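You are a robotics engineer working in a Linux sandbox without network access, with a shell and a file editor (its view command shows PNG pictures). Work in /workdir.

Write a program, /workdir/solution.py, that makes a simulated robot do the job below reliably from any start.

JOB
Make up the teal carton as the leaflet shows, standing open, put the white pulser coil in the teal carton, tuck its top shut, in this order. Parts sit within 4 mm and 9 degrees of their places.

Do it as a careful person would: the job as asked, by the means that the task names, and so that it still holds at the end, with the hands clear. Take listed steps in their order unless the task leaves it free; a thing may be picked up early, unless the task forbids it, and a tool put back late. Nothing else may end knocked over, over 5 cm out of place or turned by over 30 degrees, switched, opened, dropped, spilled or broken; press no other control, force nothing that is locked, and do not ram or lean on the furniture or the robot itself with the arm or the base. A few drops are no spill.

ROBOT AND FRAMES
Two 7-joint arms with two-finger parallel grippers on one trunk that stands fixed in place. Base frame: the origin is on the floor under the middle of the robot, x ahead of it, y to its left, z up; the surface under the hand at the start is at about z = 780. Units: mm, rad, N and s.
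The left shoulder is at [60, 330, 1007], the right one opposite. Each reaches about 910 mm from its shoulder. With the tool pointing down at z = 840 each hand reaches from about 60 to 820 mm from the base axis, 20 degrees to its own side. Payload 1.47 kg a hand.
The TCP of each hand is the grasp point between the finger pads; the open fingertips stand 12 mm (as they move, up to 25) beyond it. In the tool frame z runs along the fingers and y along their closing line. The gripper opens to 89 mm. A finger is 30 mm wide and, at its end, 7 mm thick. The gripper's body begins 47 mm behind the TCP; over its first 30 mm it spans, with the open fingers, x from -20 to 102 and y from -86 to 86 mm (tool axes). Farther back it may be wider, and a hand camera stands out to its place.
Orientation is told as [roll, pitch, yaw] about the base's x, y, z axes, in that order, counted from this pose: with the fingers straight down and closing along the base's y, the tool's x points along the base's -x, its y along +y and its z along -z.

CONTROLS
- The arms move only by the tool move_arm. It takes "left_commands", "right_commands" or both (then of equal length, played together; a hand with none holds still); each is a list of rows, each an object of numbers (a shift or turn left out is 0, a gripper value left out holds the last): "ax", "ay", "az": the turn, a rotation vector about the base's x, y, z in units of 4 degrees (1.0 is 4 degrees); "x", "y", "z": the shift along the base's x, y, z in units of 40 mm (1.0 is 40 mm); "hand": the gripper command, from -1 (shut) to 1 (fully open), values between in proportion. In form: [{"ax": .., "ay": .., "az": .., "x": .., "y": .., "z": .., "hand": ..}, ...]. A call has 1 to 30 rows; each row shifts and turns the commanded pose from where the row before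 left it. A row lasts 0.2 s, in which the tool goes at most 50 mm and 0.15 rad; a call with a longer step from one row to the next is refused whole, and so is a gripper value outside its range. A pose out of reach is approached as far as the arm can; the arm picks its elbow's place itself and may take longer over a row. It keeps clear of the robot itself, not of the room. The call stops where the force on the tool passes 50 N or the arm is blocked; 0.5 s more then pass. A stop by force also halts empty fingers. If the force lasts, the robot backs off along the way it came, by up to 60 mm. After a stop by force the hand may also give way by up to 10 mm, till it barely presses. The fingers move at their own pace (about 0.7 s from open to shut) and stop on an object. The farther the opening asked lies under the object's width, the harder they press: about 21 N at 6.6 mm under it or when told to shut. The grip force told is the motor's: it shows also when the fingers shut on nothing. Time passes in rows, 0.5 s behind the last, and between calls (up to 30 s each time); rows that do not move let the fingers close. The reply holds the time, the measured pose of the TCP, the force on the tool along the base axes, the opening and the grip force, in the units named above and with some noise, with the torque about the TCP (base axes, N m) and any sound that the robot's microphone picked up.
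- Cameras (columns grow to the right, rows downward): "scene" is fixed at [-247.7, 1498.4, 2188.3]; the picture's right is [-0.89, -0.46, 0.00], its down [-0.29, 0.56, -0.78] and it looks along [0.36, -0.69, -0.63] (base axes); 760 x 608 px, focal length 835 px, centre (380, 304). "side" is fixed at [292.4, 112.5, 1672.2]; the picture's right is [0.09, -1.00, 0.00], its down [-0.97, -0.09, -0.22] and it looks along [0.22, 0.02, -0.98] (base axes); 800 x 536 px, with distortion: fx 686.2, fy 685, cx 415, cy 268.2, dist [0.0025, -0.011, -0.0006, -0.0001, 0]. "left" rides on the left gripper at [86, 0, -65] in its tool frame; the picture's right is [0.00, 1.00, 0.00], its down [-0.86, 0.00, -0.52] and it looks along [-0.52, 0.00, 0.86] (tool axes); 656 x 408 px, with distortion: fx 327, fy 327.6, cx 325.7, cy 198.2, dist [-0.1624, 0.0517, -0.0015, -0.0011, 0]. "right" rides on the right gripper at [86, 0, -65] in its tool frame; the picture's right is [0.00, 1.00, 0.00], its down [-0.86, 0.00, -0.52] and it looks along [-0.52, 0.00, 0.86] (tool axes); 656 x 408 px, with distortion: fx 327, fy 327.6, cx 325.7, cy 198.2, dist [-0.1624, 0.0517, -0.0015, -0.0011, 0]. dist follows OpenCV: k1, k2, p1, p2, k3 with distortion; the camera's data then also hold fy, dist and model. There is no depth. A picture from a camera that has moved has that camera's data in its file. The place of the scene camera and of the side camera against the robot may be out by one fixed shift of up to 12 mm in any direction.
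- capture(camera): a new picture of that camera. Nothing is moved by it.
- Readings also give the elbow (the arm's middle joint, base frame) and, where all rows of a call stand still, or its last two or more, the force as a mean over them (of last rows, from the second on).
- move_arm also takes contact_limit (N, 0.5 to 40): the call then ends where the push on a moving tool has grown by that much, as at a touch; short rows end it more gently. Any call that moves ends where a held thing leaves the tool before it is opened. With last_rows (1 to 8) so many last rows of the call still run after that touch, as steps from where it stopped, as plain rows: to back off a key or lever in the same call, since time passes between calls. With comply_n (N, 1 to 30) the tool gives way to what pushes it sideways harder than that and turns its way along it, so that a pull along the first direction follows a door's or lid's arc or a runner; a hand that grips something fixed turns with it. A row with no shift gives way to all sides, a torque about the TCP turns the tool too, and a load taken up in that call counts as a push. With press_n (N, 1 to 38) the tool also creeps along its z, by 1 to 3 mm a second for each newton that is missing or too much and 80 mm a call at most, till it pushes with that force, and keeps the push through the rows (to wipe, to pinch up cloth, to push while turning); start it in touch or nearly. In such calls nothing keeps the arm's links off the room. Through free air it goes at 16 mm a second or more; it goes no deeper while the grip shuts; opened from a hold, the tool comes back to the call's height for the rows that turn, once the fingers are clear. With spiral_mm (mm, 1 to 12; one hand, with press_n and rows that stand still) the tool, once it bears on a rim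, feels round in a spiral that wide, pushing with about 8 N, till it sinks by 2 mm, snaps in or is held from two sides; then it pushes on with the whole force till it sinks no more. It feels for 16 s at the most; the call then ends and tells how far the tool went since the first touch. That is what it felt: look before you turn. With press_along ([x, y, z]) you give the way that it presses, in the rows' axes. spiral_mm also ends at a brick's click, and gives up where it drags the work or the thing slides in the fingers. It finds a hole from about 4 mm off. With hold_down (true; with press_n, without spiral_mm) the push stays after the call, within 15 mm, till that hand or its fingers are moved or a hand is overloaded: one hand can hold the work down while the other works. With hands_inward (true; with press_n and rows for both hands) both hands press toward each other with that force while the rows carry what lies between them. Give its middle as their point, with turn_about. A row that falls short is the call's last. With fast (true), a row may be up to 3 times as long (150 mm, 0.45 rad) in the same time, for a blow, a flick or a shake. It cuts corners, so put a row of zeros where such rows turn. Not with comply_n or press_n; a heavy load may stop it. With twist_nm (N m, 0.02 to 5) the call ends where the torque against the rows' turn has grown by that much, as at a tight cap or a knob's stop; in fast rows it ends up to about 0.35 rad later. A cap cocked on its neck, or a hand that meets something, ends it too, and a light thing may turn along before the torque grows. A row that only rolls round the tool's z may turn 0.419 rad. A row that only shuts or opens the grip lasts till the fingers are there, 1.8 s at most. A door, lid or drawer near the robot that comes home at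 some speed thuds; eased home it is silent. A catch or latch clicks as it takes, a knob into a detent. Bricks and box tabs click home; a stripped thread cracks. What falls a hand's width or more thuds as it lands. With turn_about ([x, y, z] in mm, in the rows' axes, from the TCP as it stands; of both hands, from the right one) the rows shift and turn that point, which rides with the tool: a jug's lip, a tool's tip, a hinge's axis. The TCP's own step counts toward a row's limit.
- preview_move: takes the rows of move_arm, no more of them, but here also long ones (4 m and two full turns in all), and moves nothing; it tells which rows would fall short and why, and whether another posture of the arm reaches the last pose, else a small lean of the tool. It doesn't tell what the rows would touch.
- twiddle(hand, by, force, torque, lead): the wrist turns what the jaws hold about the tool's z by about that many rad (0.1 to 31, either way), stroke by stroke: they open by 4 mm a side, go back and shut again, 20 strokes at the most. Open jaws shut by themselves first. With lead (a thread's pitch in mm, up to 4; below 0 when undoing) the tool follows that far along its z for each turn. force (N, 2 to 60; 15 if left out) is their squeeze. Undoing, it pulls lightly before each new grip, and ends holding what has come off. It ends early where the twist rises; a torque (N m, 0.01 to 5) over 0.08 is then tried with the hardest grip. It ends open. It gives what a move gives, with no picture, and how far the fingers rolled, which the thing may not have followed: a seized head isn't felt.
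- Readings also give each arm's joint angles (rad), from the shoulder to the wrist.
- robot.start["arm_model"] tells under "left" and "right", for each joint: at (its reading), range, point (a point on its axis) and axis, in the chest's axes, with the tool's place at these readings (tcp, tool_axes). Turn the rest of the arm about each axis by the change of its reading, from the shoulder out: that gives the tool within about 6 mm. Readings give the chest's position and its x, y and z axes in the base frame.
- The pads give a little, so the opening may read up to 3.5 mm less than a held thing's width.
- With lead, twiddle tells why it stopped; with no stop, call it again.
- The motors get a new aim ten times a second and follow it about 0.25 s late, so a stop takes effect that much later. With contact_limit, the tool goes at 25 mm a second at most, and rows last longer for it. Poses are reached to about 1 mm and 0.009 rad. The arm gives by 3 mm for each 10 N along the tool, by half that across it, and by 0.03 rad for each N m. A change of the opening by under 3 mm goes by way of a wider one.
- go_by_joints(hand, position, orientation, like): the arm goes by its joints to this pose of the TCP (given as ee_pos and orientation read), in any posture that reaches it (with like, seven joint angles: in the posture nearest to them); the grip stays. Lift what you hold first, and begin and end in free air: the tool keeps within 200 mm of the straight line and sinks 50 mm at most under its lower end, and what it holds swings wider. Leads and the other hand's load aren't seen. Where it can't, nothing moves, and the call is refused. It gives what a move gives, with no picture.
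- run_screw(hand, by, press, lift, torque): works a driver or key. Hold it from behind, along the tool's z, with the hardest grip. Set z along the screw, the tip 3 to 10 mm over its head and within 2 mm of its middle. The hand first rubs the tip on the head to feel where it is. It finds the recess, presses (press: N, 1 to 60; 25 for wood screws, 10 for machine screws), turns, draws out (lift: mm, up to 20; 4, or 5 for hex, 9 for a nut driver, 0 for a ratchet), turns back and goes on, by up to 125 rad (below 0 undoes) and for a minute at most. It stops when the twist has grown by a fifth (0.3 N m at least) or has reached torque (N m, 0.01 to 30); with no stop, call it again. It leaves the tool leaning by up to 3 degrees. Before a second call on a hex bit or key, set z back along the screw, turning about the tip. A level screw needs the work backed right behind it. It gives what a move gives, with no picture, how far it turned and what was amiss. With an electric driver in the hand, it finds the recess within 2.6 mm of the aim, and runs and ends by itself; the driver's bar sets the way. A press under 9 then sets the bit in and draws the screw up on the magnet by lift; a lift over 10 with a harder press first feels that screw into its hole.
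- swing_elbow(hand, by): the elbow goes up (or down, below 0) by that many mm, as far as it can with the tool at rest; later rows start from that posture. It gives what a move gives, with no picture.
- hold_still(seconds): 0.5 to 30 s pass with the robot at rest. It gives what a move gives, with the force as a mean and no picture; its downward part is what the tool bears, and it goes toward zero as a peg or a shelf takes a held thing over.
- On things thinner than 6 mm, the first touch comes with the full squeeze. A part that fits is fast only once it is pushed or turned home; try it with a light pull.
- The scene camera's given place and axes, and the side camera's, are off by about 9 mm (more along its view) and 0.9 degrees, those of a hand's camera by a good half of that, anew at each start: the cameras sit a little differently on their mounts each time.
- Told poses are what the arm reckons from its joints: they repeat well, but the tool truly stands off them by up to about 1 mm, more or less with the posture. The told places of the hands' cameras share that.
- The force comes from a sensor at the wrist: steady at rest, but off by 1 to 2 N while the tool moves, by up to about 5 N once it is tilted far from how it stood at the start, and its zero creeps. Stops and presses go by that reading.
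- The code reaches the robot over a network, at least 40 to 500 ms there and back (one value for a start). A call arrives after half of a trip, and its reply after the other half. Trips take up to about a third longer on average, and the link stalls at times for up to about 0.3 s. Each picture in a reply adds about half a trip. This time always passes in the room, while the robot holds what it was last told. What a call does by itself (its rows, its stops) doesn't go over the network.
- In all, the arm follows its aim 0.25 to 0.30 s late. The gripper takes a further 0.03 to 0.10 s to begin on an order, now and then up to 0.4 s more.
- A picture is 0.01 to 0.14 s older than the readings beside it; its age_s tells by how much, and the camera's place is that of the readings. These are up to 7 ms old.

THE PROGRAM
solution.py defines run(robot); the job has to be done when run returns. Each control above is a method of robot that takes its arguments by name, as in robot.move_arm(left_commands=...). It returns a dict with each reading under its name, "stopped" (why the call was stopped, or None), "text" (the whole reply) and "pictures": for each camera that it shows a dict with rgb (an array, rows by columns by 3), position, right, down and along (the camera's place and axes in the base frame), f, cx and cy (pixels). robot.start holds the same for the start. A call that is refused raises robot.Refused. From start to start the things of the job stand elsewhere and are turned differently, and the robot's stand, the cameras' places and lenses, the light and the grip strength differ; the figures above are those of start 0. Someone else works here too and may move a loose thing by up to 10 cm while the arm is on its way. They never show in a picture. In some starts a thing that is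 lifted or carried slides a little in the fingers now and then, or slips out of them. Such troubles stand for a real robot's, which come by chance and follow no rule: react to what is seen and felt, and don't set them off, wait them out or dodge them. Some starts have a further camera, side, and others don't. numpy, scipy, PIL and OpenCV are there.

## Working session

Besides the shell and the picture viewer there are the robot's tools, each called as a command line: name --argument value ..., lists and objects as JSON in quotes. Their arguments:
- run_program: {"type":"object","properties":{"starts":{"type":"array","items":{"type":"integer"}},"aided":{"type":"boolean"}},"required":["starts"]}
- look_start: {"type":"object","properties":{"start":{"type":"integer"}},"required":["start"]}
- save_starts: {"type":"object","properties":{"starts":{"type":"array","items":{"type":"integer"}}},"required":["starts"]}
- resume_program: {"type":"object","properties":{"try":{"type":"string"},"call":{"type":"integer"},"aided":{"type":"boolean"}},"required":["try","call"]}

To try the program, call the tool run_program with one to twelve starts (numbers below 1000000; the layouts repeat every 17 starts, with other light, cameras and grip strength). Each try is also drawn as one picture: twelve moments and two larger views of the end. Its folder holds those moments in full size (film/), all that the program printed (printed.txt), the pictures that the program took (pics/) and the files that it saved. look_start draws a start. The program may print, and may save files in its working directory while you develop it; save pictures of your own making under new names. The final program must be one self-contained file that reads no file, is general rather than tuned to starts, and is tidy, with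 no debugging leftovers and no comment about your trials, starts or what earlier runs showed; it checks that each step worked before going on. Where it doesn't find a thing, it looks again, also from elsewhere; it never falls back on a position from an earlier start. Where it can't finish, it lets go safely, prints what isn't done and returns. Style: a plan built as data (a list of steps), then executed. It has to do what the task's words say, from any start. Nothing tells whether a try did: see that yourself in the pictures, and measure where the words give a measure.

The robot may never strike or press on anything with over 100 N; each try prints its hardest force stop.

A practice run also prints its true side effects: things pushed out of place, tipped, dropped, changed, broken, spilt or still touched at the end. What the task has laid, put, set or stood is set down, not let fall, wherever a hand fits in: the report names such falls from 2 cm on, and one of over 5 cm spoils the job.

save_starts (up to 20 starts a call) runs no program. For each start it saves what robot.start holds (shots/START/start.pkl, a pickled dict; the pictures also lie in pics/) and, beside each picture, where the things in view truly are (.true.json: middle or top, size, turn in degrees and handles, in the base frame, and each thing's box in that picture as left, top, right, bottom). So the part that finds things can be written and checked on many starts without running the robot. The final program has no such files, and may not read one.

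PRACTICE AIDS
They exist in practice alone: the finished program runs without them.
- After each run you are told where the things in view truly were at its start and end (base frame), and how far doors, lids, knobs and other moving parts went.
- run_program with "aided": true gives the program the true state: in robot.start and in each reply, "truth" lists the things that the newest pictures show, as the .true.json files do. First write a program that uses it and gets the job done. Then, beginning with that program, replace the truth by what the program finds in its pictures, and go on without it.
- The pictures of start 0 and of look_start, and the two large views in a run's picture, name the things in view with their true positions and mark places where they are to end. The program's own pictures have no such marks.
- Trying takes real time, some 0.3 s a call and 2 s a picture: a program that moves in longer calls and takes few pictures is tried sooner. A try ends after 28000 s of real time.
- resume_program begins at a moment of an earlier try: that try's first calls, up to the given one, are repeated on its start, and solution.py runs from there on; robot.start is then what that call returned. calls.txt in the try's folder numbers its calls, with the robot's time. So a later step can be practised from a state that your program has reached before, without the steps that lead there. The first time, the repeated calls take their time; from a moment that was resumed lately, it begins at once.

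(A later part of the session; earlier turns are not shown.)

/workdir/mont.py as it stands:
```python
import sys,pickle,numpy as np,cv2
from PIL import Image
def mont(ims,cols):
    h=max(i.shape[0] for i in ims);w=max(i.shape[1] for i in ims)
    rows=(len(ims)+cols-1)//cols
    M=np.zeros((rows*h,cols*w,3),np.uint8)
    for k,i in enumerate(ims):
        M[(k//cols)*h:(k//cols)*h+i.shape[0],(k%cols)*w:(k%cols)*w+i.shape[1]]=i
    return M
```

```bash
cd /workdir && cat src/c_see.py
```

```text
# ---------------------------------------------------------------- pictures

class View:
    """A hand camera's picture, freed of distortion and colour cast, with the camera's place."""

    def __init__(self, picture, mount):
        self.mount = mount             # shared by all views of one camera
        axes = np.column_stack([picture[name] for name in ("right", "down", "along")])
        self.told = pose(Rotation.from_matrix(axes).as_matrix(), picture["position"])
        lens = np.array([[picture["f"], 0, picture["cx"]],
                         [0, picture.get("fy", picture["f"]), picture["cy"]], [0, 0, 1]])
        raw = np.asarray(picture["rgb"], np.float32)
        pale = raw[(raw.min(2) > np.maximum(0.6 * raw.max(2), 60)) & (raw.max(2) < 250)]
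        if len(pale) > 1000:
            raw = raw / np.median(pale / pale.mean(1, keepdims=True), 0)
        border = 40
        self.lens = lens + np.outer((border, border, 0), Z)
        self.size = (raw.shape[1] + 2 * border, raw.shape[0] + 2 * border)
        maps = cv2.initUndistortRectifyMap(lens, np.array(picture.get("dist", [0.0] * 5), float),
                                           None, self.lens, self.size, cv2.CV_32FC1)
        self.rgb = cv2.remap(raw, *maps, cv2.INTER_LINEAR, borderMode=cv2.BORDER_REPLICATE)
        self.valid = cv2.remap(np.ones(raw.shape[:2], np.float32), *maps, cv2.INTER_NEAREST)
        self.blue = cv2.GaussianBlur(self.rgb[..., 2] - self.rgb[..., 0], (0, 0), 0.8)
        self.tint = self.blue / (cv2.GaussianBlur(self.rgb.max(2), (0, 0), 0.8) + 25)
        self.ink = np.clip((self.tint - 0.1) / 0.2, 0, 1) * self.valid

    @property
    def camera(self):
        return self.told @ nudge(self.mount)

    def project(self, points):
        rays = apply(inv(self.camera), points) @ self.lens.T
        return rays[..., :2] / np.maximum(rays[..., 2:], 1)

    def on_level(self, pixel, height):
        """The point at that height which a pixel shows."""
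        ray = self.camera[:3, :3] @ np.linalg.solve(self.lens, np.r_[pixel, 1])
        return self.camera[:3, 3] + ray * (height - self.camera[2, 3]) / min(ray[2], -1e-3)

    def flatten(self, image, F, reach, scale):
        """The image as seen square on the plane z = 0 of the frame F, scale pixels to the mm."""
        steps = np.arange(-round(reach * scale), round(reach * scale) + 1) / scale
        x, y = np.meshgrid(steps, steps)
        return sample(image, self.project(apply(F, np.dstack([x, y, 0 * x]))))


def disc(radius):
    return cv2.getStructuringElement(cv2.MORPH_ELLIPSE, (2 * radius + 1, 2 * radius + 1))


def sample(image, pixels):
    grid = np.float32(pixels).reshape(len(pixels), -1, 2)
    return cv2.remap(image, grid, None, cv2.INTER_LINEAR).reshape(pixels.shape[:-1] + image.shape[2:])


def finger_miss(views, T, gap):
    """How much longer than they are the fingers look, with the TCP at T in the last view."""
    misses = []
    for side in (-1, 1):
        tip = inv(views[-1].told) @ T @ pose(frame(X, Y), (15, side * (gap / 2 + 4), finger_length(gap) - BEVEL))
        shade = sum(view.flatten(np.log(view.rgb.mean(2) + 15), view.told @ tip, 5, 6)[:, 21:40].mean(1)
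                    for view in views)
        misses.append(np.argmax(shade[6:] - shade[:-6]) / 6 - 4.5)
    return np.mean(misses)


# ---------------------------------------------------------------- the carton in pictures

@dataclass(frozen=True)
class Carton:
    """Where the carton is and how it is folded; an end is the angles of lid, tuck and dust flaps."""
    K: np.ndarray
    corner: float = 90
    top: tuple = (0, 0, 0)
    bottom: tuple = (0, 0, 0)

    def changed(self, by):
        """The carton shifted (3 values), turned (3), sheared (1), with top and bottom folded (2 each)."""
        return Carton(self.K @ nudge(by), self.corner + by[6],
                      tuple(self.top + np.r_[by[7:9], 0]), tuple(self.bottom + np.r_[by[9:11], 0]))

    def panels(self):
        """Corners of all panels, anticlockwise from outside, and the ink on each."""
        corners, inks = [], []

        def add(F, outline, ink):
            corners.append(apply(F, [(x, y, CARD) for x, y in outline]))
            inks.append(ink)

        def strip(start, end, root, tip):
            return [(root[0], start), (root[1], start), (tip[1], end), (tip[0], end)]

        slant = rot(Y, self.corner) @ Z
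        front = pose(frame(X, -Z), HALF * slant)
        side = pose(frame(np.cross(slant, Y), slant), HALF * Z)
        half_turn, upside_down, full = pose(rot(Y, 180)), pose(rot(Z, 180)), (-HALF, HALF)
        back, label = half_turn @ front, half_turn @ side
        add(front, strip(-HALF, HALF, full, full), TEAL)
        add(back, strip(-HALF, HALF, full, full), TEAL)
        add(side, strip(-21.4, 21.4, full, full), TEAL)
        for quarter, (end, width) in enumerate(2 * ((21.4, HALF), (HALF, 21.4))):
            add(label @ pose(rot(Z, 90 * quarter)), strip(16.8, end, (-16.8, 16.8), (-width, width)), TEAL)
        add(label, strip(-16.8, 16.8, (-16.8, 16.8), (-16.8, 16.8)), PLAIN)
        for wall, turn, (lid, tuck, flap) in ((back, BASE, self.top), (front, upside_down, self.bottom)):
            F = wall @ turn @ pose(rot(X, -lid), (0, 22.5, 0))
            root, tip, ink = (8.9, 15.7, TEAL) if wall is back else (HALF, HALF, NAVY)
            add(F, strip(0, LID, (-HALF, root), (-HALF, tip)), ink)
            add(F, strip(0, LID, (root, HALF), (tip, HALF)), PLAIN)
            add(F @ pose(rot(X, -tuck), (0, LID, 0)), strip(0, TUCK, (-20.8, 20.8), (-19, 19)), ink)
            for root in (side, label):
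                F = root @ turn @ pose(rot(X, -flap), (0, 21.6, 0))
                add(F, strip(0, FLAP, (-21, 21), (-18, 18)), PLAIN)
        return apply(self.K, corners), np.array(inks)

    def resting(self):
        """The ways that it can come to rest on a side or on its bottom, as its poses over a floor at z = 0."""
        hull = ConvexHull(replace(self, K=BASE).panels()[0].reshape(-1, 3), qhull_options="QJ").equations
        slant = rot(Y, self.corner) @ Z
        for way in (slant, -slant, Z, -Z, -Y):
            for _ in range(4):
                plane = hull[np.argmax(hull[:, :3] @ way / -hull[:, 3])]
                way = plane[:3]
            yield pose(down(0) @ frame(way, X + 0.1 * Y).T, -plane[3] * Z)

    @property
    def edges(self):
        """The middles of the two edges at which it folds flat."""
        diagonal = HALF * (rot(Y, self.corner) @ Z + Z)
        return apply(self.K, [-diagonal, diagonal])

    @property
    def flat(self):
        return self.corner < 13

    @property
    def upright(self):
        return self.K[2, 1] > 0.9

    @property
    def quarter(self):
        """By how many quarter turns a lying carton is rolled from lying on its label."""
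        side = self.K[2, :3] @ rot(Y, self.corner - 90) @ Z
        return int(np.argmax([side, self.K[2, 0], -side, -self.K[2, 0]]))


def paint(shape, pixels, depth, values):
    """An image of panels, the nearer over the farther, each with its value on its outside."""
    along = np.roll(pixels, -1, 1) - pixels
    outside = (pixels[..., 0] * along[..., 1] - pixels[..., 1] * along[..., 0]).sum(1) < 0
    image, pixels = np.zeros(shape, np.float32), np.int32(pixels.clip(-4e3, 4e3) * 16)
    for i in np.argsort(-depth):
        cv2.fillConvexPoly(image, pixels[i], float(values[i] * outside[i]), shift=4)
    return image


class Outline:
    """Points along the border of the print, as far as one view shows it."""

    def __init__(self, view, carton):
        self.view = view
        corners, inks = carton.panels()
        pixels = view.project(corners)
        depth = np.linalg.norm(corners.mean(1) - view.camera[:3, 3], axis=1)
        owner = paint(view.size[::-1], pixels, depth, (inks != PLAIN) * np.arange(1, len(inks) + 1))
        along = np.roll(pixels, -1, 1) - pixels
        lengths = np.linalg.norm(np.roll(corners, -1, 1) - corners, axis=2)
        spots = np.array([(i, j, t) for i in range(len(corners)) for j in range(4)
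                          for t in np.arange(3.5, lengths[i, j] - 3, 2) / lengths[i, j]])
        self.panel, self.edge, self.part = spots[:, 0].astype(int), spots[:, 1].astype(int), spots[:, 2:]
        way = along[self.panel, self.edge]
        self.normal = way[:, ::-1] * (-1, 1) / (np.linalg.norm(way, axis=1, keepdims=True) + 1e-9)
        probes = self.across(self.pixels(corners), np.array([-1.2, 2.0, 4.0]))
        owners = sample(owner, probes.round())
        keep = (owners[:, 0] == self.panel + 1) & (owners[:, 1:].max(1) == 0)
        keep &= sample(view.valid, probes).min(1) > 0.99
        for name in ("panel", "edge", "part", "normal"):
            setattr(self, name, getattr(self, name)[keep])

    def points(self, corners):
        start, end = corners[self.panel, self.edge], corners[self.panel, (self.edge + 1) % 4]
        return start + (end - start) * self.part

    def pixels(self, corners):
        return self.view.project(self.points(corners))

    def across(self, pixels, steps):
        return pixels[..., None, :] + self.normal[:, None] * steps[:, None]

    def contrast(self, pixels, width):
        """How much more ink lies just inside these places than just outside, from -1 to 1."""
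        inside, outside = (sample(self.view.ink, pixels + self.normal * way) for way in (-width, width))
        return (inside - outside).mean(-1)

    def seek(self, corners, reach):
        """Where the print ends, searched that many pixels across the border; and whether it does."""
        pixels = self.pixels(corners)
        steps = np.arange(-reach - 2, reach + 2.1, 0.5)
        probes = self.across(pixels, steps)
        blue, tint = sample(self.view.blue, probes), sample(self.view.tint, probes)
        red = sample(self.view.rgb[..., 0], probes)
        fall = blue[:, :-4] - blue[:, 4:]
        fall += np.minimum(0.5 * abs(red[:, :-4] - red[:, 4:]), 2 * np.maximum(fall, 0))
        rows = np.arange(len(pixels))
        best = 2 + np.argmax(fall[:, 2:-2] * (1 - 0.5 * (steps[4:-4] / reach) ** 2), 1)
        before, peak, after = (fall[rows, best + k] for k in (-2, 0, 2))
        offset = steps[best + 2] + 0.5 * (after - before) / np.maximum(2 * peak - before - after, 1e-3)
        found = (peak >= np.maximum(before, after)) & (peak > 4)
        found &= tint[rows, best - 2] - tint[rows, np.minimum(best + 6, len(steps) - 1)] > 0.08
        return pixels + self.normal * (offset * found)[:, None], found


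def fit(views, carton, doubt, calibrate=None, reach=16):
    """Bring the carton's model onto the pictures. doubt tells how far each value of
    Carton.changed may be off; calibrate is a camera's mount that is to be solved as well.
    Returns the carton and the share of its border that the pictures confirm."""
    doubt = np.r_[doubt, np.zeros(11 - len(doubt)), MOUNT_DOUBT if calibrate is not None else []]
    free = np.flatnonzero(doubt)
    values = np.r_[np.zeros(11), calibrate if calibrate is not None else []]

    def model(guess):
        if calibrate is not None:
            calibrate[:] = guess[11:]
        return carton.changed(guess)

    def misses(guess):
        corners = model(guess).panels()[0]
        return np.concatenate([((o.pixels(corners) - aim) * o.normal).sum(1)
                               for o, (aim, _) in zip(outlines, targets)])

    for reach in np.geomspace(reach, 2, 10).round():
        outlines = [o for o in (Outline(view, model(values)) for view in views) if len(o.panel)]
        if not outlines:
            return carton, 0.0
        corners = model(values).panels()[0]
        targets = [o.seek(corners, reach) for o in outlines]
        found = np.concatenate([ok for _, ok in targets])
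        miss = misses(values)
        slopes = np.column_stack([(misses(values + 0.1 * np.eye(len(values))[i]) - miss) / 0.1 for i in free])
        step = np.zeros(len(free))
        for _ in range(5):
            weight = found / (1 + ((miss + slopes @ step) / (reach / 3)) ** 2) / 4
            prior = doubt[free] ** -2.0
            step = -np.linalg.solve(slopes.T * weight @ slopes + np.diag(prior),
                                    slopes.T * weight @ miss + prior * values[free])
        values[free] += step
    return model(values), float(np.mean(found & (abs(miss + slopes @ step) < 1.5)))


def search(view, cartons, reach, step):
    """Slide each of these cartons over the table; returns the score and the carton that match best."""
    steps = np.arange(-reach, reach + 1e-6, step)
    moves = np.array([(x, y, 0) for x in steps for y in steps])
    best = (0.0, cartons[0])
    for carton in cartons:
        outline = Outline(view, carton)
        if len(outline.panel) < 20:
            continue
        points = outline.points(carton.panels()[0])
        width = step * view.lens[0, 0] / np.linalg.norm(points.mean(0) - view.camera[:3, 3])
        scores = outline.contrast(view.project(points + moves[:, None]), max(width, 2))
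        if scores.max() > best[0]:
            best = (scores.max(), replace(carton, K=shift(carton.K, moves[scores.argmax()])))
    return best


def refit(views, carton):
    """Fit a lying carton that may have slid, turned, sheared or rolled onto its next face;
    returns it, and its likeness to the pictures."""
    shut, fits = carton.bottom[0] > 80, []
    corners = {max(carton.corner + shear, 6) for shear in (0, -20, -40, -65, 20)}
    for corner, rolled in [(carton.corner, False)] if shut else product(corners, (False, True)):
        shear = corner - carton.corner
        roll = -rolled * corner if carton.quarter % 2 else rolled * corner - shear
        rise = HALF * (np.sin(np.radians(corner)) - np.sin(np.radians(carton.corner)))
        K = shift(carton.K @ pose(rot(Y, roll)), rise * Z)
        guesses = [replace(carton, K=about(K[:3, 3], Z, turn) @ K, corner=corner) for turn in (-16, -8, 0, 8, 16)]
        doubt = (5, 5, 3, 2, 10, 5, 12 * (not shut), 6, 0, 6)
        fits.append(fit(views, search(views[0], guesses, 30, 3)[1], doubt))
    merits = [likeness(views, found) + share / 2 - abs(found.corner - carton.corner) / 1000
              for found, share in fits]
    found, share = fits[np.argmax(merits)]
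    return found, (share > 0.45) * likeness(views, found)


def likeness(views, carton):
    return np.mean([Imprint(view, carton.K[:3, 3]).likeness(*carton.panels()) for view in views])


class Imprint:
    """The teal and the navy ink that a view shows round a place, on a coarse grid."""
    REACH, SCALE, SLACK = 90, 0.5, 16

    def __init__(self, view, place):
        self.eye = view.camera[:3, 3]
        self.F = pose(frame(place - self.eye, view.camera[:3, 0]), place)
        red, green, blue = cv2.GaussianBlur(view.rgb, (0, 0), 1.5).transpose(2, 0, 1)
        navy = np.clip(2.5 * (blue - green) / (abs(blue - red) + 5) - 0.8, 0, 1)
        ink = np.maximum(view.ink, np.clip((view.tint - 0.04) / 0.06, 0, 1) * np.clip((125 - blue) / 25, 0, 1))
        ink = cv2.morphologyEx(ink * view.valid, cv2.MORPH_CLOSE, disc(3))
        self.seen, ink, navy = (view.flatten(image, self.F, self.REACH, self.SCALE)
                                for image in (view.valid, ink, navy))
        labels = cv2.connectedComponents(np.uint8(ink > 0.2))[1]
        self.ink = ink * np.isin(labels, labels[30:-30, 30:-30]) * (labels > 0)
        self.navy = self.ink * navy

    def draw(self, corners, inks):
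        rays = (corners - self.eye) @ self.F[:3, :3]
        cells = rays[..., :2] / rays[..., 2:] * np.linalg.norm(self.F[:3, 3] - self.eye) + self.REACH
        return paint(self.seen.shape, cells * self.SCALE, (rays.mean(1) ** 2).sum(1), inks) * (self.seen > 0.5)

    def offset(self, corners, inks):
        """How far the print seen lies off that of these panels, across the line of sight."""
        padded = np.pad(np.float32(self.ink), self.SLACK)
        overlap = cv2.matchTemplate(padded, np.float32(self.draw(corners, inks) > 0), cv2.TM_CCORR)
        return (np.array(cv2.minMaxLoc(overlap)[3]) - self.SLACK) / self.SCALE

    def likeness(self, corners, inks):
        """How well the print on these panels covers what is seen, from 0 to 1."""
        drawn = self.draw(corners, inks)
        both = (self.ink - self.navy / 2)[drawn == TEAL].sum() + (self.ink + self.navy)[drawn == NAVY].sum() / 2
        return both / (self.ink.sum() + np.count_nonzero(drawn) - both + 1)


def locate(views, carton, place):
    """Find how the carton has come to rest near a place; returns it, and its likeness to the pictures."""
    imprints, guesses, shut = [Imprint(view, place) for view in views], [], carton.bottom[0] > 80
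    triangulate = np.linalg.pinv(np.concatenate([imprint.F[:3, :2].T for imprint in imprints]))
    for corner in (90,) if shut else (6, 28, 62, 90, 118):
        shape = replace(carton, K=BASE, corner=corner)
        corners, inks = shape.panels()
        for posed, yaw in product(shape.resting(), range(0, 360, 15)):
            K = pose(rot(Z, yaw), [*place[:2], TABLE]) @ posed
            by = triangulate @ np.concatenate([imprint.offset(apply(K, corners), inks) for imprint in imprints])
            K = shift(K, np.r_[by[:2], np.clip(by[2], 0, REST)])
            score = sum(imprint.likeness(apply(K, corners), inks) for imprint in imprints)
            guesses.append((score, replace(shape, K=K)))
    fits = [fit(views, guess, (6, 6, 6, 8, 10, 8, 10 * (not shut), 8, 8, 8, 8), reach=10)[0]
            for _, guess in sorted(guesses, key=lambda guess: -guess[0])[:10]]
    scores = [np.mean([imprint.likeness(*found.panels()) for imprint in imprints]) for found in fits]
    return fits[np.argmax(scores)], max(scores)


def folds(view, carton, end, lids=range(-87, 31, 3), tucks=range(0, 131, 13)):
    """The carton with the lid and tuck of one end at the angles that the picture shows."""
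    def evidence(guess):
        outline = Outline(view, guess)
        if not len(outline.panel):
            return 0
        return (outline.contrast(outline.pixels(guess.panels()[0]), 2.5) - 0.35) * len(outline.panel)

    dust = getattr(carton, end)[2]
    best = max((replace(carton, **{end: (lid, tuck, dust)}) for lid, tuck in product(lids, tucks)), key=evidence)
    doubt = np.zeros(11)
    doubt[FOLDS[end]] = 4, 12
    return fit([view], best, doubt, reach=5)[0]


def cut_edges(view, E):
    """The angles of a half-shut lid and of its tuck, from the way that their bright cut edges run."""
    def ridge(F, along, taper, slack):
        along, aside = np.meshgrid(along, np.arange(-slack, slack + 0.01, 0.1))
        lines = [np.dstack([aside + x, -taper * along ** 2, along]) for x in (-0.8, 0, 0.8)]
        red = sample(view.rgb[..., 0], view.project(apply(F, lines)))
        return (2 * red[1] - red[0] - red[2]).mean(1).max()

    def hinge(angle):
        return E @ pose(rot(Y, angle), (-HALF, HALF, 0.5))

    def crease(angle):
        return hinge(lid) @ pose(rot(Y, angle), (0, -1.2, LID))

    lid = max(np.arange(48, 80, 0.25), key=lambda angle: ridge(hinge(angle), np.arange(28, 41, 0.5), 0, 0))
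    return lid, max(np.arange(60, 131, 0.5),
                    key=lambda angle: ridge(crease(angle), np.arange(1.5, 7.5, 0.4), 1 / 128, 1.2))


def patches(view, height):
    """Middles of the strongly coloured patches that are about as large as the carton."""
    vivid = cv2.morphologyEx(np.uint8((view.tint > 0.3) * view.valid), cv2.MORPH_CLOSE, disc(3))
    _, _, stats, middles = cv2.connectedComponentsWithStats(vivid)
    for area, middle in zip(stats[1:, cv2.CC_STAT_AREA], middles[1:]):
        point = view.on_level(middle, height)
        scale = np.linalg.norm(point - view.camera[:3, 3]) / view.lens[0, 0]
        if 300 < area * scale ** 2 < 20000 and np.linalg.norm(point[:2]) < 900:
            yield point


def lying(place, yaw, corner, floor=TABLE + REST):
    """The carton lying on its front if it is flat, else on its label, opened by that angle."""
    tip = 90 if corner < 13 else 90 - corner
    height = floor + CARD + HALF * np.sin(np.radians(corner))
    return Carton(pose(rot(Z, yaw) @ rot(Y, tip), [*place[:2], height]), corner)


# ---------------------------------------------------------------- the coil in pictures

def spot_coil(view, F, reach, count=1):
    """The best matches of the coil's two copper pins and the stud between them in the plane z = 0
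    of the frame F, as pairs of a score and a frame whose x runs through the pins."""
    scale = 1 if reach > 60 else 3
    rgb = cv2.GaussianBlur(view.flatten(view.rgb * view.valid[..., None], F, reach, scale), (0, 0), 0.9 * scale)
    light = rgb.max(2) + 25
    copper = np.maximum(rgb @ np.float32([1, -0.7, -0.3]) / light, -0.03)

    def around(image, offset):
        return [cv2.warpAffine(image, np.c_[np.eye(2), way * scale * offset[:2]], image.shape[::-1],
                               borderMode=cv2.BORDER_REPLICATE) for way in (1, -1)]

    best, angle = np.full(copper.shape, -1.0), np.zeros(copper.shape)
    for yaw in np.arange(0, 180, 15 if scale == 1 else 3):
        along, aside, _ = rot(Z, yaw).T
        pins = around(copper, PIN * along)
        plain = np.max(around(copper, 7 * aside) + [copper], 0)
        white = np.minimum(*around(light, 7 * aside))
        score = 0.7 * np.minimum(*pins) + 0.15 * sum(pins) - plain
        score *= 1 + 3 * np.clip(1 - light / white, 0, 0.35)
        angle[score > best] = yaw
        best = np.maximum(best, score)
    matches = []
    for _ in range(count):
        row, column = np.unravel_index(best.argmax(), best.shape)
        place = np.r_[(np.array([column, row]) - len(best) // 2) / scale, 0]
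        matches.append((best[row, column], F @ pose(rot(Z, angle[row, column]), place)))
        cv2.circle(best, (int(column), int(row)), 30 * scale, -1, -1)
    return matches


# ---------------------------------------------------------------- the table in pictures

class TableMap:
    """How far each place on the table is from its edges and from the tall things on it."""
    F, REACH, SCALE = pose(p=(550, 0, TABLE)), 450, 0.5

    def __init__(self, views, blank):
        cells = np.mgrid[:2 * round(self.REACH * self.SCALE) + 1, :2 * round(self.REACH * self.SCALE) + 1]
        places = (np.dstack(cells[::-1]) - self.cell(blank)) / self.SCALE
        away = np.linalg.norm(places, axis=2)
        free, tall, slopes = np.zeros(away.shape, bool), np.zeros(away.shape, bool), np.zeros(places.shape)
        for view in views:
            seen = view.flatten(view.valid, self.F, self.REACH, self.SCALE) > 0.99
            rgb = view.flatten(cv2.GaussianBlur(view.rgb, (0, 0), 1), self.F, self.REACH, self.SCALE)
            light = rgb.mean(2) + 15
            hue = (rgb - rgb.mean(2, keepdims=True)) / light[..., None]
            steep = cv2.morphologyEx(np.log(light), cv2.MORPH_GRADIENT, disc(1))
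            plain = seen & (steep < 0.09) & (light > 75) & (np.ptp(hue, axis=2) < 0.2)
            plain = cv2.morphologyEx(np.uint8(plain), cv2.MORPH_OPEN, disc(6))
            labels = cv2.connectedComponents(plain)[1]
            votes = np.bincount(labels.ravel(), (plain * light ** 2 * (away < 160)).ravel())
            free |= (labels == votes.argmax()) & (plain > 0)
            redness = (hue[..., 0] - hue[..., 1]) * (seen & (light > 35) & (away > 95))
            leaflet, box = (cv2.morphologyEx(np.uint8(mask), cv2.MORPH_OPEN, disc(9))
                            for mask in (redness < -0.1, redness > 0.2))
            tall |= ((leaflet > 0) & ~free) | (cv2.dilate(box, disc(12)) > 0)
            slope = np.dstack(np.gradient(np.log(rgb[..., 2] + 15))[::-1]) * seen[..., None]
            slopes += slope / np.maximum(np.linalg.norm(slope, axis=2, keepdims=True), 0.06)
        top = cv2.morphologyEx(np.uint8(free | (away < 40)), cv2.MORPH_CLOSE, disc(25))
        _, yaw, behind_front = max((self.edge(places, slopes, yaw) for yaw in range(-60, 61)), key=lambda e: e[0])
        behind_left = self.edge(places, slopes * (places @ rot(Z, yaw)[:2, 0] < 130)[..., None], yaw - 90)[2]
        self.to_edge = cv2.distanceTransform(top * behind_front * behind_left, cv2.DIST_L2, 5) / self.SCALE
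        self.to_tall = cv2.distanceTransform(np.uint8(~tall), cv2.DIST_L2, 5) / self.SCALE

    @staticmethod
    def edge(places, slopes, yaw):
        """The clearest line across that heading where floor gives way to table, short of the blank:
        its strength, the heading, and the cells behind it."""
        way = rot(Z, yaw)[:2, 0]
        ahead = places @ way
        strength, lines = np.histogram(ahead, np.arange(-330, -40, 2), weights=slopes @ way)
        strength = np.convolve(strength, (1, 2, 1), "same")
        return strength.max(), yaw, ahead > lines[strength.argmax()]

    def cell(self, points):
        return (apply(inv(self.F), points)[..., :2] + self.REACH) * self.SCALE

    def at(self, distances, points):
        return sample(distances, self.cell(np.reshape(points, (-1, 3))))
```

```bash
cd /workdir && cat src/z_dev.py mk.py t23.py t27.py t36.py; ls runs | tail -12; ls runs/106_start73 | head -80
```

```text
# ======== dev overlay
import pickle,base64,sys
np.set_printoptions(precision=1,suppress=True,linewidth=170)
#PARTS
LOG=[]
DEV=dict(calls=0,tag='',n=0,truth=None,line='',job=None)
def err(K,T): D=inv(T)@K;return np.r_[D[:3,3],np.degrees(rotvec(D[:3,:3]))]
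def note(*a): DEV['line']+=' '+' '.join(f'{x:.1f}' if isinstance(x,float) else str(x) for x in a)
class Spy:
    def __init__(s,robot): s.r=robot;s.start=robot.start;s.Refused=robot.Refused
    def __getattr__(s,n):
        def f(**k):
            DEV['calls']+=1;o=getattr(s.r,n)(**k)
            if n=='capture':
                j=DEV['job'];DEV['truth']=o.get('truth');DEV['n']+=1
                pickle.dump(dict(pic=o['pictures'][k['camera']],truth=o.get('truth'),left=j.left.pose,right=j.right.pose,side=k['camera'],gaps=(j.left.gap,j.right.gap),mount=getattr(j,k['camera']).mount.copy(),carton=j.carton and vars(j.carton)),open(f"d_{DEV['calls']:04d}_{DEV['tag']}.pkl",'wb'))
            elif o.get('stopped') and 'held thing' not in o['stopped'] and DEV['tag']!='stand':note('<'+o['stopped'][:60]+'>')
            if n=='move_arm' and np.linalg.norm(o['right_moment'])>.25 and np.linalg.norm(o['right_contact_force'])>2.5 and DEV['tag'] not in('push_flaps','survey'):note(f"M{np.linalg.norm(o['right_moment']):.2f}@{DEV['calls']}")
            if n=='move_arm' and o.get('truth'):DEV['truth']=o['truth']
            LOG.append((DEV['calls'],DEV['tag'],n,k,{a:b for a,b in o.items() if a not in('pictures','truth')}))
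            if DEV['tag']=='open_blank' and o.get('truth') and trueC(o['truth']):T=trueC(o['truth']);LOG[-1][4]['dev']='S%.0f %s'%(T.corner,apply(inv(DEV['job'].rest),T.edges)[:,::2].ravel().round())
            return o
        return f
def angles(end,keys='L T D1 D2',f='.0f'):
    p=parts(DEV['truth']);return '/'.join(f"{p[end[0].upper()+k]['now']:{f}}" if end[0].upper()+k in p else '-' for k in keys.split())
_fit=fit
def fit(views,carton,doubt,calibrate=None,reach=16):
    c,q=_fit(views,carton,doubt,calibrate,reach);p=parts(DEV['truth']);K=true_pose(p)
    if VERBOSE and reach!=5 and K is not None:note(f'q{q:.2f}',err(c.K,K).round(1).tolist().__str__().replace(' ',''),f"S{c.corner:.0f}/{p['S']['now'] if 'S' in p else -1:.0f}")
    elif reach!=5 and DEV['tag'] not in('lift_carton','find_carton','put_blank_back') and (q<.55 or K is not None and c.corner>30 and abs(err(c.K,K)[:3]).max()>3.5):note(f'q{q:.2f}',err(c.K,K).round(0).astype(int) if K is not None else '')
    return c,q
def trueC(tr):
    p=parts(tr);K=true_pose(p);g=lambda k:p[k]['now'] if k in p else 0
    return None if K is None else Carton(K,p['S']['now'] if 'S' in p else 90,(g('TL'),g('TT'),(g('TD1')+g('TD2'))/2),(g('BL'),g('BT'),(g('BD1')+g('BD2'))/2))
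def judge(name,f):
    def g(*a):
        c,q=f(*a);T=trueC(DEV['truth'])
        if T and (name=='locate' or T.quarter or q<.6 or abs(err(c.K,T.K)).max()>4):note(f"{name} {q:.2f} k{'U' if T.upright else T.quarter} S{T.corner:.0f} tilt{np.degrees(np.arcsin(T.K[2,1])):.0f}",str(err(c.K,T.K).round().astype(int).tolist()).replace(' ',''))
        if name=='locate' and PEEK and T and np.linalg.norm((T.K[:3,3]-a[2])[:2])<60:return replace(c,K=T.K,corner=T.corner),1
        return c,q
    return g
locate,refit=judge('locate',locate),judge('refit',refit)
_in=Job.inspect
def inspect(s,end,*a):
    r=_in(s,end,*a);T=trueC(DEV['truth'])
    if T and INSPECT:note('E'+str(err(s.E,T.K@ENDS[end])[:3].round(1).tolist()).replace(' ',''),'off'+str(err(s.held,T.K)[:4].round().astype(int).tolist()).replace(' ',''))
    return r
Job.inspect=inspect;INSPECT=0
def wrap_step(step):
    def action(job,*a):
        DEV['tag']=step.action.__name__+''.join(x[0] for x in a)
        pickle.dump((DEV['calls'],step.name,{k:(vars(v) if k in('carton','table') and v else v) for k,v in vars(job).items() if k not in('link','left','right','views')},[{k:(tuple(v) if k=='load' and v else v) for k,v in vars(x).items() if k!='link'} for x in(job.left,job.right)]),open(f"state_{DEV['calls']:04d}_{DEV['tag']}.pkl",'wb'))
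        c0=DEV['calls']
        try:
            r=step.action(job,*a);n=step.action.__name__
            if n=='survey':note('spot',job.spot[:2,3],round(heading(job.spot[:3,0])),'mount',job.right.mount[:3])
            pass
            if n=='tuck':note('>',angles(a[0],f='.1f'))
            if n in('put_coil','finish','pick_coil','survey') and 'coil' in parts(DEV['truth']):
                c=parts(DEV['truth'])['coil'];K=true_pose(parts(DEV['truth']))
                if n=='put_coil' and K is not None:note('in K',apply(inv(K),c['centre']),wrap(c['yaw']-heading(K[:3,0]),90).round(),c['tilt'],'seen',apply(inv(K),job.coil[:3,3])[[0,2]],angles('top'))
                elif n!='finish':note('coil err',job.coil[:2,3]-c['centre'][:2])
            return r
        finally:
            if DEV['line']:print(f"{c0} {DEV['tag']}:{DEV['line']}");DEV['line']=''
            if STOP==DEV['tag']:raise SystemExit
    return step._replace(action=action)
_ce=cut_edges
def cut_edges(v,E):
    a=_ce(v,E);note(f"{a[1]:.0f}({angles(DEV['tag'][-1],'T')})");return a
_sl=Job.sight_lid
def sight_lid(s,end,*v):
    a=_sl(s,end,*v);note(f"lid{getattr(s.carton,end)[0]:.0f}({angles(end,'L')})");return a
Job.sight_lid=sight_lid
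_sf=Job.sight_folds
def sight_folds(s,end):
    a=_sf(s,end);t=angles(end,'L T')
    if '-'==t[-1] or t[:2]=='-/' or abs(np.array(a)-np.array(t.split('/'),float)).max()>9 or a[1]<50:note('saw %.0f/%.0f'%a,'true',t)
    return a
Job.sight_folds=sight_folds
_aim=Job.aim_tuck
def aim_tuck(s,end):
    note('['+angles(end));r=_aim(s,end);note(angles(end,'L T','.1f')+']');return r
Job.aim_tuck=aim_tuck
_ly=Job.sight_lying
def sight_lying(s):
    _ly(s);T=trueC(DEV['truth'])
    if T and T.corner<60:note('edges',*[apply(inv(s.rest),c.edges)[:,::2].round().astype(int).tolist().__str__().replace(' ','')+'S%.0f'%c.corner for c in(s.carton,T)])
Job.sight_lying=sight_lying
_att=Arm.attempt
def attempt(s,*w,**o):
    r=_att(s,*w,**o)
    if DEV['tag']=='open_blank' and s.opening==37 and VERBOSE==0 and PEEK==2:
        s.look();T=trueC(DEV['truth']);rest=DEV['job'].rest
        if T:
            sl=rot(Y,T.corner)@Z;P=apply(T.K,[HALF*(sl+Z),-HALF*(sl+Z),HALF*(sl-Z)]);Q=apply(inv(s.pose),P)
            note(f'S{T.corner:.0f} gap{s.gap:.0f} depth far/near',(finger_length(s.gap)-Q[:2,2]).round(),'C',apply(inv(rest),P[2])[[0,2]])
    if r=='it fell short':
        T=w[-1][0] if isinstance(w[-1],tuple) else w[-1];note('short',T[:3,3].round(),round(heading(T[:3,0])),(s.pose-T)[:3,3].round(),np.array(s.read('joint angles')))
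    return r
Arm.attempt=attempt
VERBOSE,PEEK,STOP,STATE,DONE=0,0,'',None,0
#OPTIONS
if 'hook' in globals():hook()
PLAN=[wrap_step(s) for s in PLAN];REMEDIES=[wrap_step(s) for s in REMEDIES]
def run(robot):
    resumed=STATE and robot.start['clock']>0
    if resumed:robot.start.setdefault('pictures',{})
    job=DEV['job']=Job(Spy(robot));plan=PLAN;DEV['truth']=robot.start.get('truth')
    if resumed:
        DEV['calls'],name,state,arms=pickle.loads(__import__('zlib').decompress(base64.b64decode(STATE)))
        names=[s.name for s in PLAN];i=names.index(name) if name in names else DONE
        plan=[Step('resume',lambda job:name)]+[s._replace(action=lambda *a:None) if s.lasting and k<i else s for k,s in enumerate(PLAN)]
        for k,v in state.items():
            if k=='carton' and v:v=Carton(**v)
            if k=='table' and v:t=TableMap.__new__(TableMap);vars(t).update(v);v=t
            setattr(job,k,v)
        for a,d in zip((job.left,job.right),arms):vars(a).update(d);a.load=None if not a.load else CARTON if a.side=='left' else COIL
    try:execute(job,plan,REMEDIES)
    except SystemExit:pass
    finally:pickle.dump(LOG,open('log.pkl','wb'))
    print('calls',DEV['calls'],'t',round(job.link.reading['clock']))
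#!/usr/bin/env python3
# mk.py [final] [OPT=val ...] [resume=RUN:tag]
import sys,glob,base64,zlib,pickle,numpy as np
s=''.join(open(f'src/{f}.py').read() for f in('a_geom','b_arm','c_see','d_job','e_plan'))
if 'final' not in sys.argv:
    x=open('x_job.py').read();opts=''
    for a in sys.argv[1:]:
        k,v=a.split('=',1)
        if k=='resume':
            run,tag=v.split(':');f=sorted(glob.glob(f'runs/{run}*/state_*{tag}.pkl'))[0];d=pickle.load(open(f,'rb'))
            t=d[2].get('table')
            if t:
                for n in('to_edge','to_tall'):t[n]=np.minimum(t[n],130).round().astype(np.float32)
            opts+=f'STATE={base64.b64encode(zlib.compress(pickle.dumps(d),9))!r}\n';print(f,'call',d[0])
        elif k=='extra':s+=open(v).read()
        else:opts+=f'{k}={v!r}\n' if k=='STOP' else f'{k}={v}\n'
    s+=open('src/z_dev.py').read().replace('#PARTS',x[x.index('SHORT='):x.index('def holder_grip')]).replace('#OPTIONS',opts)
compile(s,'s','exec');open('solution.py','w').write(s)
import pickle,sys,numpy as np,glob
np.set_printoptions(precision=1,suppress=True,linewidth=170)
run,lo,hi=sys.argv[1],int(sys.argv[2]),int(sys.argv[3]);side=sys.argv[4] if len(sys.argv)>4 else 'left'
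for c,tag,n,k,o in pickle.load(open(glob.glob(f'runs/{run}*/log.pkl')[0],'rb')):
    if lo<=c<=hi and n!='capture':print(c,tag,n[:4],np.array(o[side+'_ee_pos']),'gap',o[side+'_finger_gap'],'g',o[side+'_grip_force'],'F',np.array(o[side+'_contact_force']),o.get('stopped') or '',(o.get('sound') or ''))
from vt import *
ims=[];half=int(os.environ.get('H',150));sc=float(os.environ.get('S',1.5))
for a in sys.argv[1:]:
    run,ns=a.split(':')
    for n in ns.split(','):
        d=pickle.load(open(glob.glob(f'runs/{run}*/d_{int(n):04d}_*.pkl')[0],'rb'));v=V(d);T=trueC(d['truth']) or C(d)
        m=np.clip(v.project(T.K[:3,3]+(0,0,15)).round().astype(int),0,np.array(v.size)-1);im=cv2.copyMakeBorder(u8(v.rgb),half,half,half,half,0)
        ims.append(label(cv2.resize(im[m[1]:m[1]+2*half,m[0]:m[0]+2*half],None,fx=sc,fy=sc,interpolation=cv2.INTER_CUBIC),f'{run[-2:]}:{n}'))
show(ims,min(len(ims),int(os.environ.get('C',3))))
# t36.py RUN : final fold angles
from vt import *
for r in sorted(glob.glob(f'runs/{sys.argv[1]}*')):
    fs=sorted(glob.glob(r+'/d_*.pkl'));last={}
    for f in fs[-12:]:
        last.update(parts(pickle.load(open(f,'rb'))['truth']))
    print(r[5:],' '.join(f"{k}={last[k]['now']:.1f}" for k in 'S BL BT BD1 BD2 TL TT TD1 TD2'.split() if k in last))
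105_start62
105_start63
105_start64
105_start65
106_start66
106_start67
106_start68
106_start69
106_start70
106_start71
106_start72
106_start73
calls.txt
d_0004_survey.pkl
d_0006_survey.pkl
d_0008_survey.pkl
d_0013_survey.pkl
d_0015_survey.pkl
d_0017_survey.pkl
d_0022_sight_blank.pkl
d_0024_sight_blank.pkl
d_0026_sight_blank.pkl
d_0028_sight_blank.pkl
d_0030_open_blank.pkl
d_0032_open_blank.pkl
d_0043_lift_carton.pkl
d_0045_lift_carton.pkl
d_0052_square.pkl
d_0054_square.pkl
d_0063_square.pkl
d_0065_square.pkl
d_0073_creaseb.pkl
d_0080_tuckb.pkl
d_0082_tuckb.pkl
d_0090_tuckb.pkl
d_0092_tuckb.pkl
d_0094_tuckb.pkl
d_0096_tuckb.pkl
d_0098_tuckb.pkl
d_0100_tuckb.pkl
d_0102_tuckb.pkl
d_0104_tuckb.pkl
d_0108_tuckb.pkl
d_0110_tuckb.pkl
d_0121_turn_over.pkl
d_0123_turn_over.pkl
d_0131_creaset.pkl
d_0133_lay_back.pkl
d_0152_stand.pkl
d_0154_stand.pkl
d_0159_pick_coil.pkl
d_0161_pick_coil.pkl
d_0165_put_coil.pkl
d_0171_put_coil.pkl
d_0173_steady.pkl
d_0175_steady.pkl
d_0179_steady.pkl
d_0181_steady.pkl
d_0191_tuckt.pkl
d_0193_tuckt.pkl
d_0201_tuckt.pkl
d_0203_tuckt.pkl
d_0205_tuckt.pkl
d_0207_tuckt.pkl
d_0211_tuckt.pkl
d_0213_tuckt.pkl
d_0217_finish.pkl
d_0219_finish.pkl
film
film.png
log.pkl
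pics
printed.txt
solution.py
state_0000_find_blank.pkl
state_0001_survey.pkl
state_0019_sight_blank.pkl
state_0028_open_blank.pkl
state_0041_lift_carton.pkl
state_0050_square.pkl
state_0065_creaseb.pkl
state_0073_pinch_flaps.pkl
state_0079_tuckb.pkl
state_0110_turn_over.pkl
state_0123_creaset.pkl
state_0131_lay_back.pkl
state_0139_widen.pkl
state_0144_stand.pkl
state_0155_pick_coil.pkl
state_0163_put_coil.pkl
state_0171_steady.pkl
state_0181_push_flaps.pkl
```

```bash
cd /workdir && cat vt.py; sed -n '/^SHORT=/,/^def holder_grip/p' x_job.py; cat runs/106_start73/printed.txt | head -30; PYTHONPATH=. python3 t23.py 106_start73 181 192 right; echo; PYTHONPATH=. python3 t23.py 106_start69 157 168 right
```

```text
# offline vision helpers
import json,glob,os,sys,time
from mont import *
for f in ('a_geom','b_arm','c_see','d_job'):exec(compile(open(f'/workdir/src/{f}.py').read(),f,'exec'))
np.set_printoptions(precision=1,suppress=True,linewidth=150)
src=open('/workdir/x_job.py').read();exec(src[src.index('SHORT='):src.index('def holder_grip')])
def shot(n,cam):
    d=pickle.load(open(f'shots/{n}/start.pkl','rb'));tr=[]
    for c in ('left','right','scene'):tr+=json.load(open(f'shots/{n}/pics/000_{c}.true.json'))['things']
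    return View(d['pictures'][cam],np.zeros(6)),tr
def saved(run,tag):
    o=[]
    for f in sorted(glob.glob(f'runs/{run}*/d_*_{tag}.pkl')):
        d=pickle.load(open(f,'rb'));d['name']=f[5:].replace('/d_',' ').replace('_start',':')[:-4];o.append(d)
    return o
def trueW(tr):
    g=parts(tr)['G'];R=rot(Z,g['yaw']+180);p=np.array(g['top'])+R@[-22,20.55,0];p[2]=TABLE;return pose(R,p)
def u8(im): 
    im=np.clip(im,0,255).astype(np.uint8);return np.ascontiguousarray(np.dstack([im]*3) if im.ndim==2 else im)
def label(im,t): cv2.putText(im,str(t),(2,12),0,.45,(255,255,0),1);return im
def show(ims,cols): Image.fromarray(mont(ims,cols)).save('v/a.png')
def draw(v,c,half=110,sc=2):
    o=Outline(v,c);cs=c.panels()[0];px=o.pixels(cs);aim,ok=o.seek(cs,3) if len(px) else (px,[])
    m=v.project(c.K[:3,3]).round().astype(int);im=cv2.copyMakeBorder(u8(v.rgb),half,half,half,half,0);m=np.clip(m,0,np.array(v.size)-1)
    im=cv2.resize(im[m[1]:m[1]+2*half,m[0]:m[0]+2*half],None,fx=sc,fy=sc,interpolation=cv2.INTER_CUBIC)
    f=lambda p:tuple(int(round(x)) for x in ((p-m+half+.5)*sc-.5))
    for p,a,k in zip(px,aim,ok):cv2.circle(im,f(p),1,(255,0,0) if not k else (255,255,0),-1)
    return im
def err(K,T): D=inv(T)@K;return np.r_[D[:3,3],np.degrees(rotvec(D[:3,:3]))]
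def trueC(tr):
    p=parts(tr);K=true_pose(p);g=lambda k:p[k]['now'] if k in p else 0
    return None if K is None else Carton(K,p['S']['now'] if 'S' in p else 90,(g('TL'),g('TT'),(g('TD1')+g('TD2'))/2),(g('BL'),g('BT'),(g('BD1')+g('BD2'))/2))
def V(d): return View(d['pic'],d['mount'].copy())
def C(d): return Carton(**d['carton'])
SHORT={'side panel':'S','top lid':'TL','top tuck':'TT','bottom lid':'BL','bottom tuck':'BT','bottom label-side dust flap':'BD2','bottom far-side dust flap':'BD1','top label-side dust flap':'TD2','top far-side dust flap':'TD1','white pulser coil':'coil','blank rest':'rest'}
def parts(T):
    o={}
    for t in T or []:
        n=SHORT.get(t['name'])
        if t['name']=='teal carton':n='C' if 'centre' in t else 'G'
        if n:o[n]=t
    return o
def true_pose(p):
    S=np.radians(p['S']['now'] if 'S' in p else 90);s,c=22*np.sin(S),22*np.cos(S)
    KP={'BL':(s,-22.5,c),'TL':(-s,22.5,-c),'BD1':(0,-21.55,22),'BD2':(0,-21.55,-22),'TD1':(0,21.55,22),'TD2':(0,21.55,-22)}
    n=[k for k in KP if k in p]
    if len(n)<3:return None
    A=np.array([KP[k] for k in n],float);B=np.array([p[k]['pivot'] for k in n],float)
    A2=list(A-A.mean(0));B2=list(B-B.mean(0))
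    R=Rotation.align_vectors(B2,A2)[0].as_matrix()
    for k in n:
        ax=np.array(p[k]['axis']);m=Z if k[1]=='L' else np.array([s,0,c])/22
        A2.append(m*60);B2.append(ax*60*np.sign(ax@R@m))
    R=Rotation.align_vectors(B2,A2)[0].as_matrix()
    return pose(R,B.mean(0)-R@A.mean(0))
def holder_grip(pitch,tip):
1 survey: spot [ 551. -100.] -8 mount [ 0.9 -0.8  5.1] coil err [0.7 0. ]
79 tuckb: lid-30(-28) [64/71/85/88 86(85) 84(85) 93(93) 98(99) 99(99) 99(99) 104(105) 65.1/105.0] lid90(90) > 90.0/104.8/89.3/94.6
155 pick_coil: coil err [0.1 0.1]
163 put_coil: in K [  1.2 -11.5  -2.2] -1.0 0 seen [ 1.5 -1.2] -59/55/0/-37
190 tuckt: lid-72(-57) [65/57/85/-66 q0.55 [ 1  1 -1 -1  0  0] 84(81) 89(88) 104(101) 63.3/100.7] lid90(90) > 90.0/100.7/89.3/-66.1
213 finish: lid90(90)
The coil is in the carton, and the carton is shut.
calls 220 t 339
182 push_flaps move [ 540.2 -155.1  895.5] gap 8.7 g 0.2 F [-0.3 -0.5  0.1]  
183 push_flaps move [ 541.7 -145.   866.5] gap 8.7 g 0.0 F [-0.2 -0.4  0.3]  
184 push_flaps move [ 546.  -119.7  856. ] gap 8.7 g 0.1 F [-0.1 -0.4  0.2]  
185 push_flaps hold [ 546. -120.  856.] gap 8.7 g 0.0 F [-0.2 -0.3  0.2]  
186 push_flaps move [552.4 -76.3 889.4] gap 8.7 g 0.1 F [-0.4 -1.   1.4]  
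187 push_flaps move [552.3 -76.3 873. ] gap 8.7 g 0.1 F [ 0.1 -0.8  1.9]  
188 push_flaps move [549.3 -95.6 856. ] gap 8.7 g 0.0 F [-0.3 -0.8  1.9]  
189 push_flaps hold [549.3 -95.5 856. ] gap 8.7 g 0.0 F [-0.1 -0.9  1.8]  
190 push_flaps move [ 549.9 -103.7  917.5] gap 8.7 g 0.1 F [-0.2 -0.7 -0.1]  
192 tuckt move [ 546.  -124.7  931.2] gap 8.7 g 0.1 F [-0.5 -0.6  0.9]  

157 pick_coil move [533.4 -41.7 897.9] gap 24.1 g 21.5 F [-0.5 -0.2 -0.5]  
158 put_coil move [ 507.1 -181.8  910.6] gap 24.1 g 21.7 F [-0.5  0.6 -0.1]  
160 put_coil move [ 505.3 -173.3  884.6] gap 24.1 g 21.0 F [-0.6  0.  -0.2]  
161 put_coil move [ 502.7 -168.1  846.5] gap 24.1 g 21.4 F [-0.4 -0.1 -0.1]  
162 put_coil move [ 502.7 -168.2  846.4] gap 28.0 g 0.0 F [-0.3  0.1  0.1]  
163 put_coil move [ 502.8 -168.   916.9] gap 28.0 g 0.1 F [-0.3 -0.1  0.1]  
164 put_coil move [ 481.8 -114.6  912.1] gap 28.0 g 0.1 F [-0.6 -0.1 -0.4]  
166 steady move [ 481.8 -114.8  912.3] gap 28.0 g 0.1 F [-0.5  0.   0.3]  
168 steady move [ 508.6 -181.5  926. ] gap 28.0 g 0.1 F [-0.5  0.3  0.4]  
```

```bash
cd /workdir && PYTHONPATH=. H=130 S=1.6 python3 t27.py 106_start73:154,171,175,181,193,219 && cat runs/106_start69/printed.txt | head; grep -h "put_coil" runs/*/printed.txt | grep "in K" | tail -70 | cut -c1-120
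```

```text
144 put_coil: in K [  2.8 -11.5  -0.9] 0.0 0 seen [ 2.4 -0.2] -64/57/0/-0
141 put_coil: in K [  1.7 -11.5  -0.6] -5.0 0 seen [ 1.  -1.8] -66/73/0/-0
150 put_coil: in K [  2.3 -11.5  -1. ] 0.0 0 seen [ 2.9 -1.6] -78/74/0/-0
141 put_coil: in K [ -0.7 -11.5  -5.1] -15.0 0 seen [-0.5 -5.1] -62/73/0/-0
141 put_coil: in K [ -0.4 -11.5  -1.8] 0.0 0 seen [0.1 0.2] -62/73/0/-0 90/101/89/90
212 put_coil: in K [  0.6 -11.5  -0.2] -3.0 0 seen [ 1.4 -1.3] -85/77/0/-12 90/98/89/90
148 put_coil: in K [  1.1 -11.5  -2.3] 5.0 0 seen [ 1.5 -1.8] -85/70/0/-0 90/104/89/89
147 put_coil: <stopped in row 6 (right hand): the force on the tool changed> in K [-0.9 30.5 10.9] -1.0 4 seen [ 1. 16.]
145 put_coil: in K [  0.3 -11.5  -2. ] -4.0 0 seen [-0.  -3.6] -79/64/0/-0 90/100/89/90
156 put_coil: in K [ -0.7 -11.5  -0.7] 1.0 0 seen [ 0.8 -0.7] -84/60/0/-36
179 put_coil: q0.54 [ 0 -1 -2  0 -1  0] in K [  0.1 -11.5   0.5] 8.0 0 seen [ 0.1 -0.6] -63/68/0/-40
156 put_coil: q0.49 [ 1  1 -1  0  2  0] in K [ -0.3 -11.5  -2.4] -4.0 0 seen [-0.2 -2.8] -79/54/0/-38
231 put_coil: <stopped in row 11 (right hand): the force on the tool change> in K [-1.  23.5  7.5] -1.0 50 seen [-0.4  2
216 put_coil: q0.52 [ 0 -1  0  0 -2  0] in K [ -0.1 -11.5   1.6] 3.0 0 seen [0.9 1.7] -66/83/6/-34
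162 put_coil: q0.48 [ 0  0  0  0 -1  0] in K [  0.3 -11.5  -1.6] -6.0 0 seen [-0.5 -0.9] -63/61/0/-38
154 put_coil: in K [ -0.3 -11.5  -0.1] 1.0 0 seen [-1.6 -2. ] -65/62/0/-35
154 put_coil: q0.40 [0 1 1 0 1 0] in K [  0.8 -11.5  -0.2] 0.0 0 seen [0.5 0.3] -57/69/0/-37
154 put_coil: in K [  0.1 -11.5   1. ] 3.0 0 seen [0.4 1. ] -63/55/0/-37
220 put_coil: in K [ -1.6 -11.5  -0.1] -5.0 0 seen [-1.  0.] -62/65/12/-34
158 put_coil: in K [ -0.6 -11.5  -1.2] -0.0 0 seen [ 0.  -1.7] -60/59/0/-35
156 put_coil: in K [ -3.8 -11.5  -1.4] -6.0 0 seen [-4.5 -0.7] -61/66/0/-41
150 put_coil: in K [ -0.4 -11.5  -1.8] -4.0 0 seen [-0.1 -1.7] -60/52/0/-36
156 put_coil: in K [ -1.2 -11.5  -1.1] -0.0 0 seen [-1.7 -0.9] -63/57/0/-39
160 put_coil: in K [ -0.4 -11.5  -1.3] 0.0 0 seen [ 0.3 -1.7] -61/68/0/-38
188 put_coil: in K [  0.6 -11.5  -1.4] 3.0 0 seen [ 0.6 -2.3] -83/63/0/-39
158 put_coil: in K [ -0.7 -11.5  -0.8] 0.0 0 seen [-0.1 -0.6] -62/61/0/-36
288 put_coil: in K [ -0.7 -11.5  -0.6] 2.0 0 seen [-0.5 -0.4] -60/58/0/-35
157 put_coil: in K [ -0.9 -11.5   0.3] -6.0 0 seen [-1.3 -0.4] -60/64/0/-36
155 put_coil: in K [  0.1 -11.5  -1. ] 1.0 0 seen [ 0.5 -1.2] -62/68/0/-36
157 put_coil: in K [ -1.7 -11.5   0.2] 3.0 0 seen [-1.8  0.2] -62/66/0/-38
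179 put_coil: in K [ -1.4 -11.5  -2.3] 0.0 0 seen [-0.1 -2.2] -60/53/15/-36
155 put_coil: in K [ -1.  -11.5  -2. ] 3.0 0 seen [-1.2 -2.7] -65/67/0/-34
227 put_coil: in K [ -0.2 -11.5  -1. ] 3.0 0 seen [-0.  -1.2] -63/73/13/-36
155 put_coil: in K [  0.6 -11.5  -0.3] -3.0 0 seen [0.4 0.1] -62/54/0/-36
179 put_coil: in K [  0.1 -11.5  -0.5] 2.0 0 seen [ 0.  -0.1] -62/55/0/-34
159 put_coil: in K [  0.2 -11.5  -1.9] 2.0 0 seen [-0.7 -1.6] -63/82/0/-40
157 put_coil: in K [  6.8 -11.5   1.3] 13.0 0 seen [7.5 0.9] -58/58/0/-36
170 put_coil: in K [ -3.2 -11.5  -0.4] -1.0 0 seen [-3.  -0.4] -61/50/16/-38
155 put_coil: in K [ -0.4 -11.5  -0.6] 7.0 0 seen [-0.5  0.3] -59/56/0/-39
166 put_coil: in K [  0.  -11.5   1.1] 1.0 0 seen [-0.1  1. ] -63/56/15/-40
163 put_coil: in K [  1.2 -11.5  -2.2] -1.0 0 seen [ 1.5 -1.2] -59/55/0/-37Traceback (most recent call last):
  File "/workdir/t27.py", line 1, in <module>
    from vt import *
  File "/workdir/vt.py", line 3, in <module>
    from mont import *
  File "/workdir/mont.py", line 1, in <module>
    import sys,pickle,numpy as np,cv2
ModuleNotFoundError: No module named 'cv2'
```

```bash
cd /workdir && echo $PYTHONPATH; H=130 S=1.6 python3 t27.py 106_start73:154,171,175,181,193,219; cat runs/106_start69/printed.txt | head -8
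```

```text
1 survey: spot [ 503. -166.] 23 mount [ 0.  -0.2 -0.4] coil err [ 0.7 -0.7]
81 tuckb: lid-28(-29) [61/59/85/81 89(90) 89(90) 103(103) 61.9/103.1] lid91(90) > 90.0/103.1/89.3/90.8
149 pick_coil: coil err [-1.3 -0.8]
157 put_coil: in K [  6.8 -11.5   1.3] 13.0 0 seen [7.5 0.9] -58/58/0/-36
184 tuckt: lid-72(-57) [63/60/85/83 80(76) 85(85) 97(96) 98(96) 98(96) 99(98) 101(100) 65.6/100.1] lid90(90) > 90.0/100.1/89.3/-
215 finish: lid90(90)
The coil is in the carton, and the carton is shut.
calls 222 t 329
```

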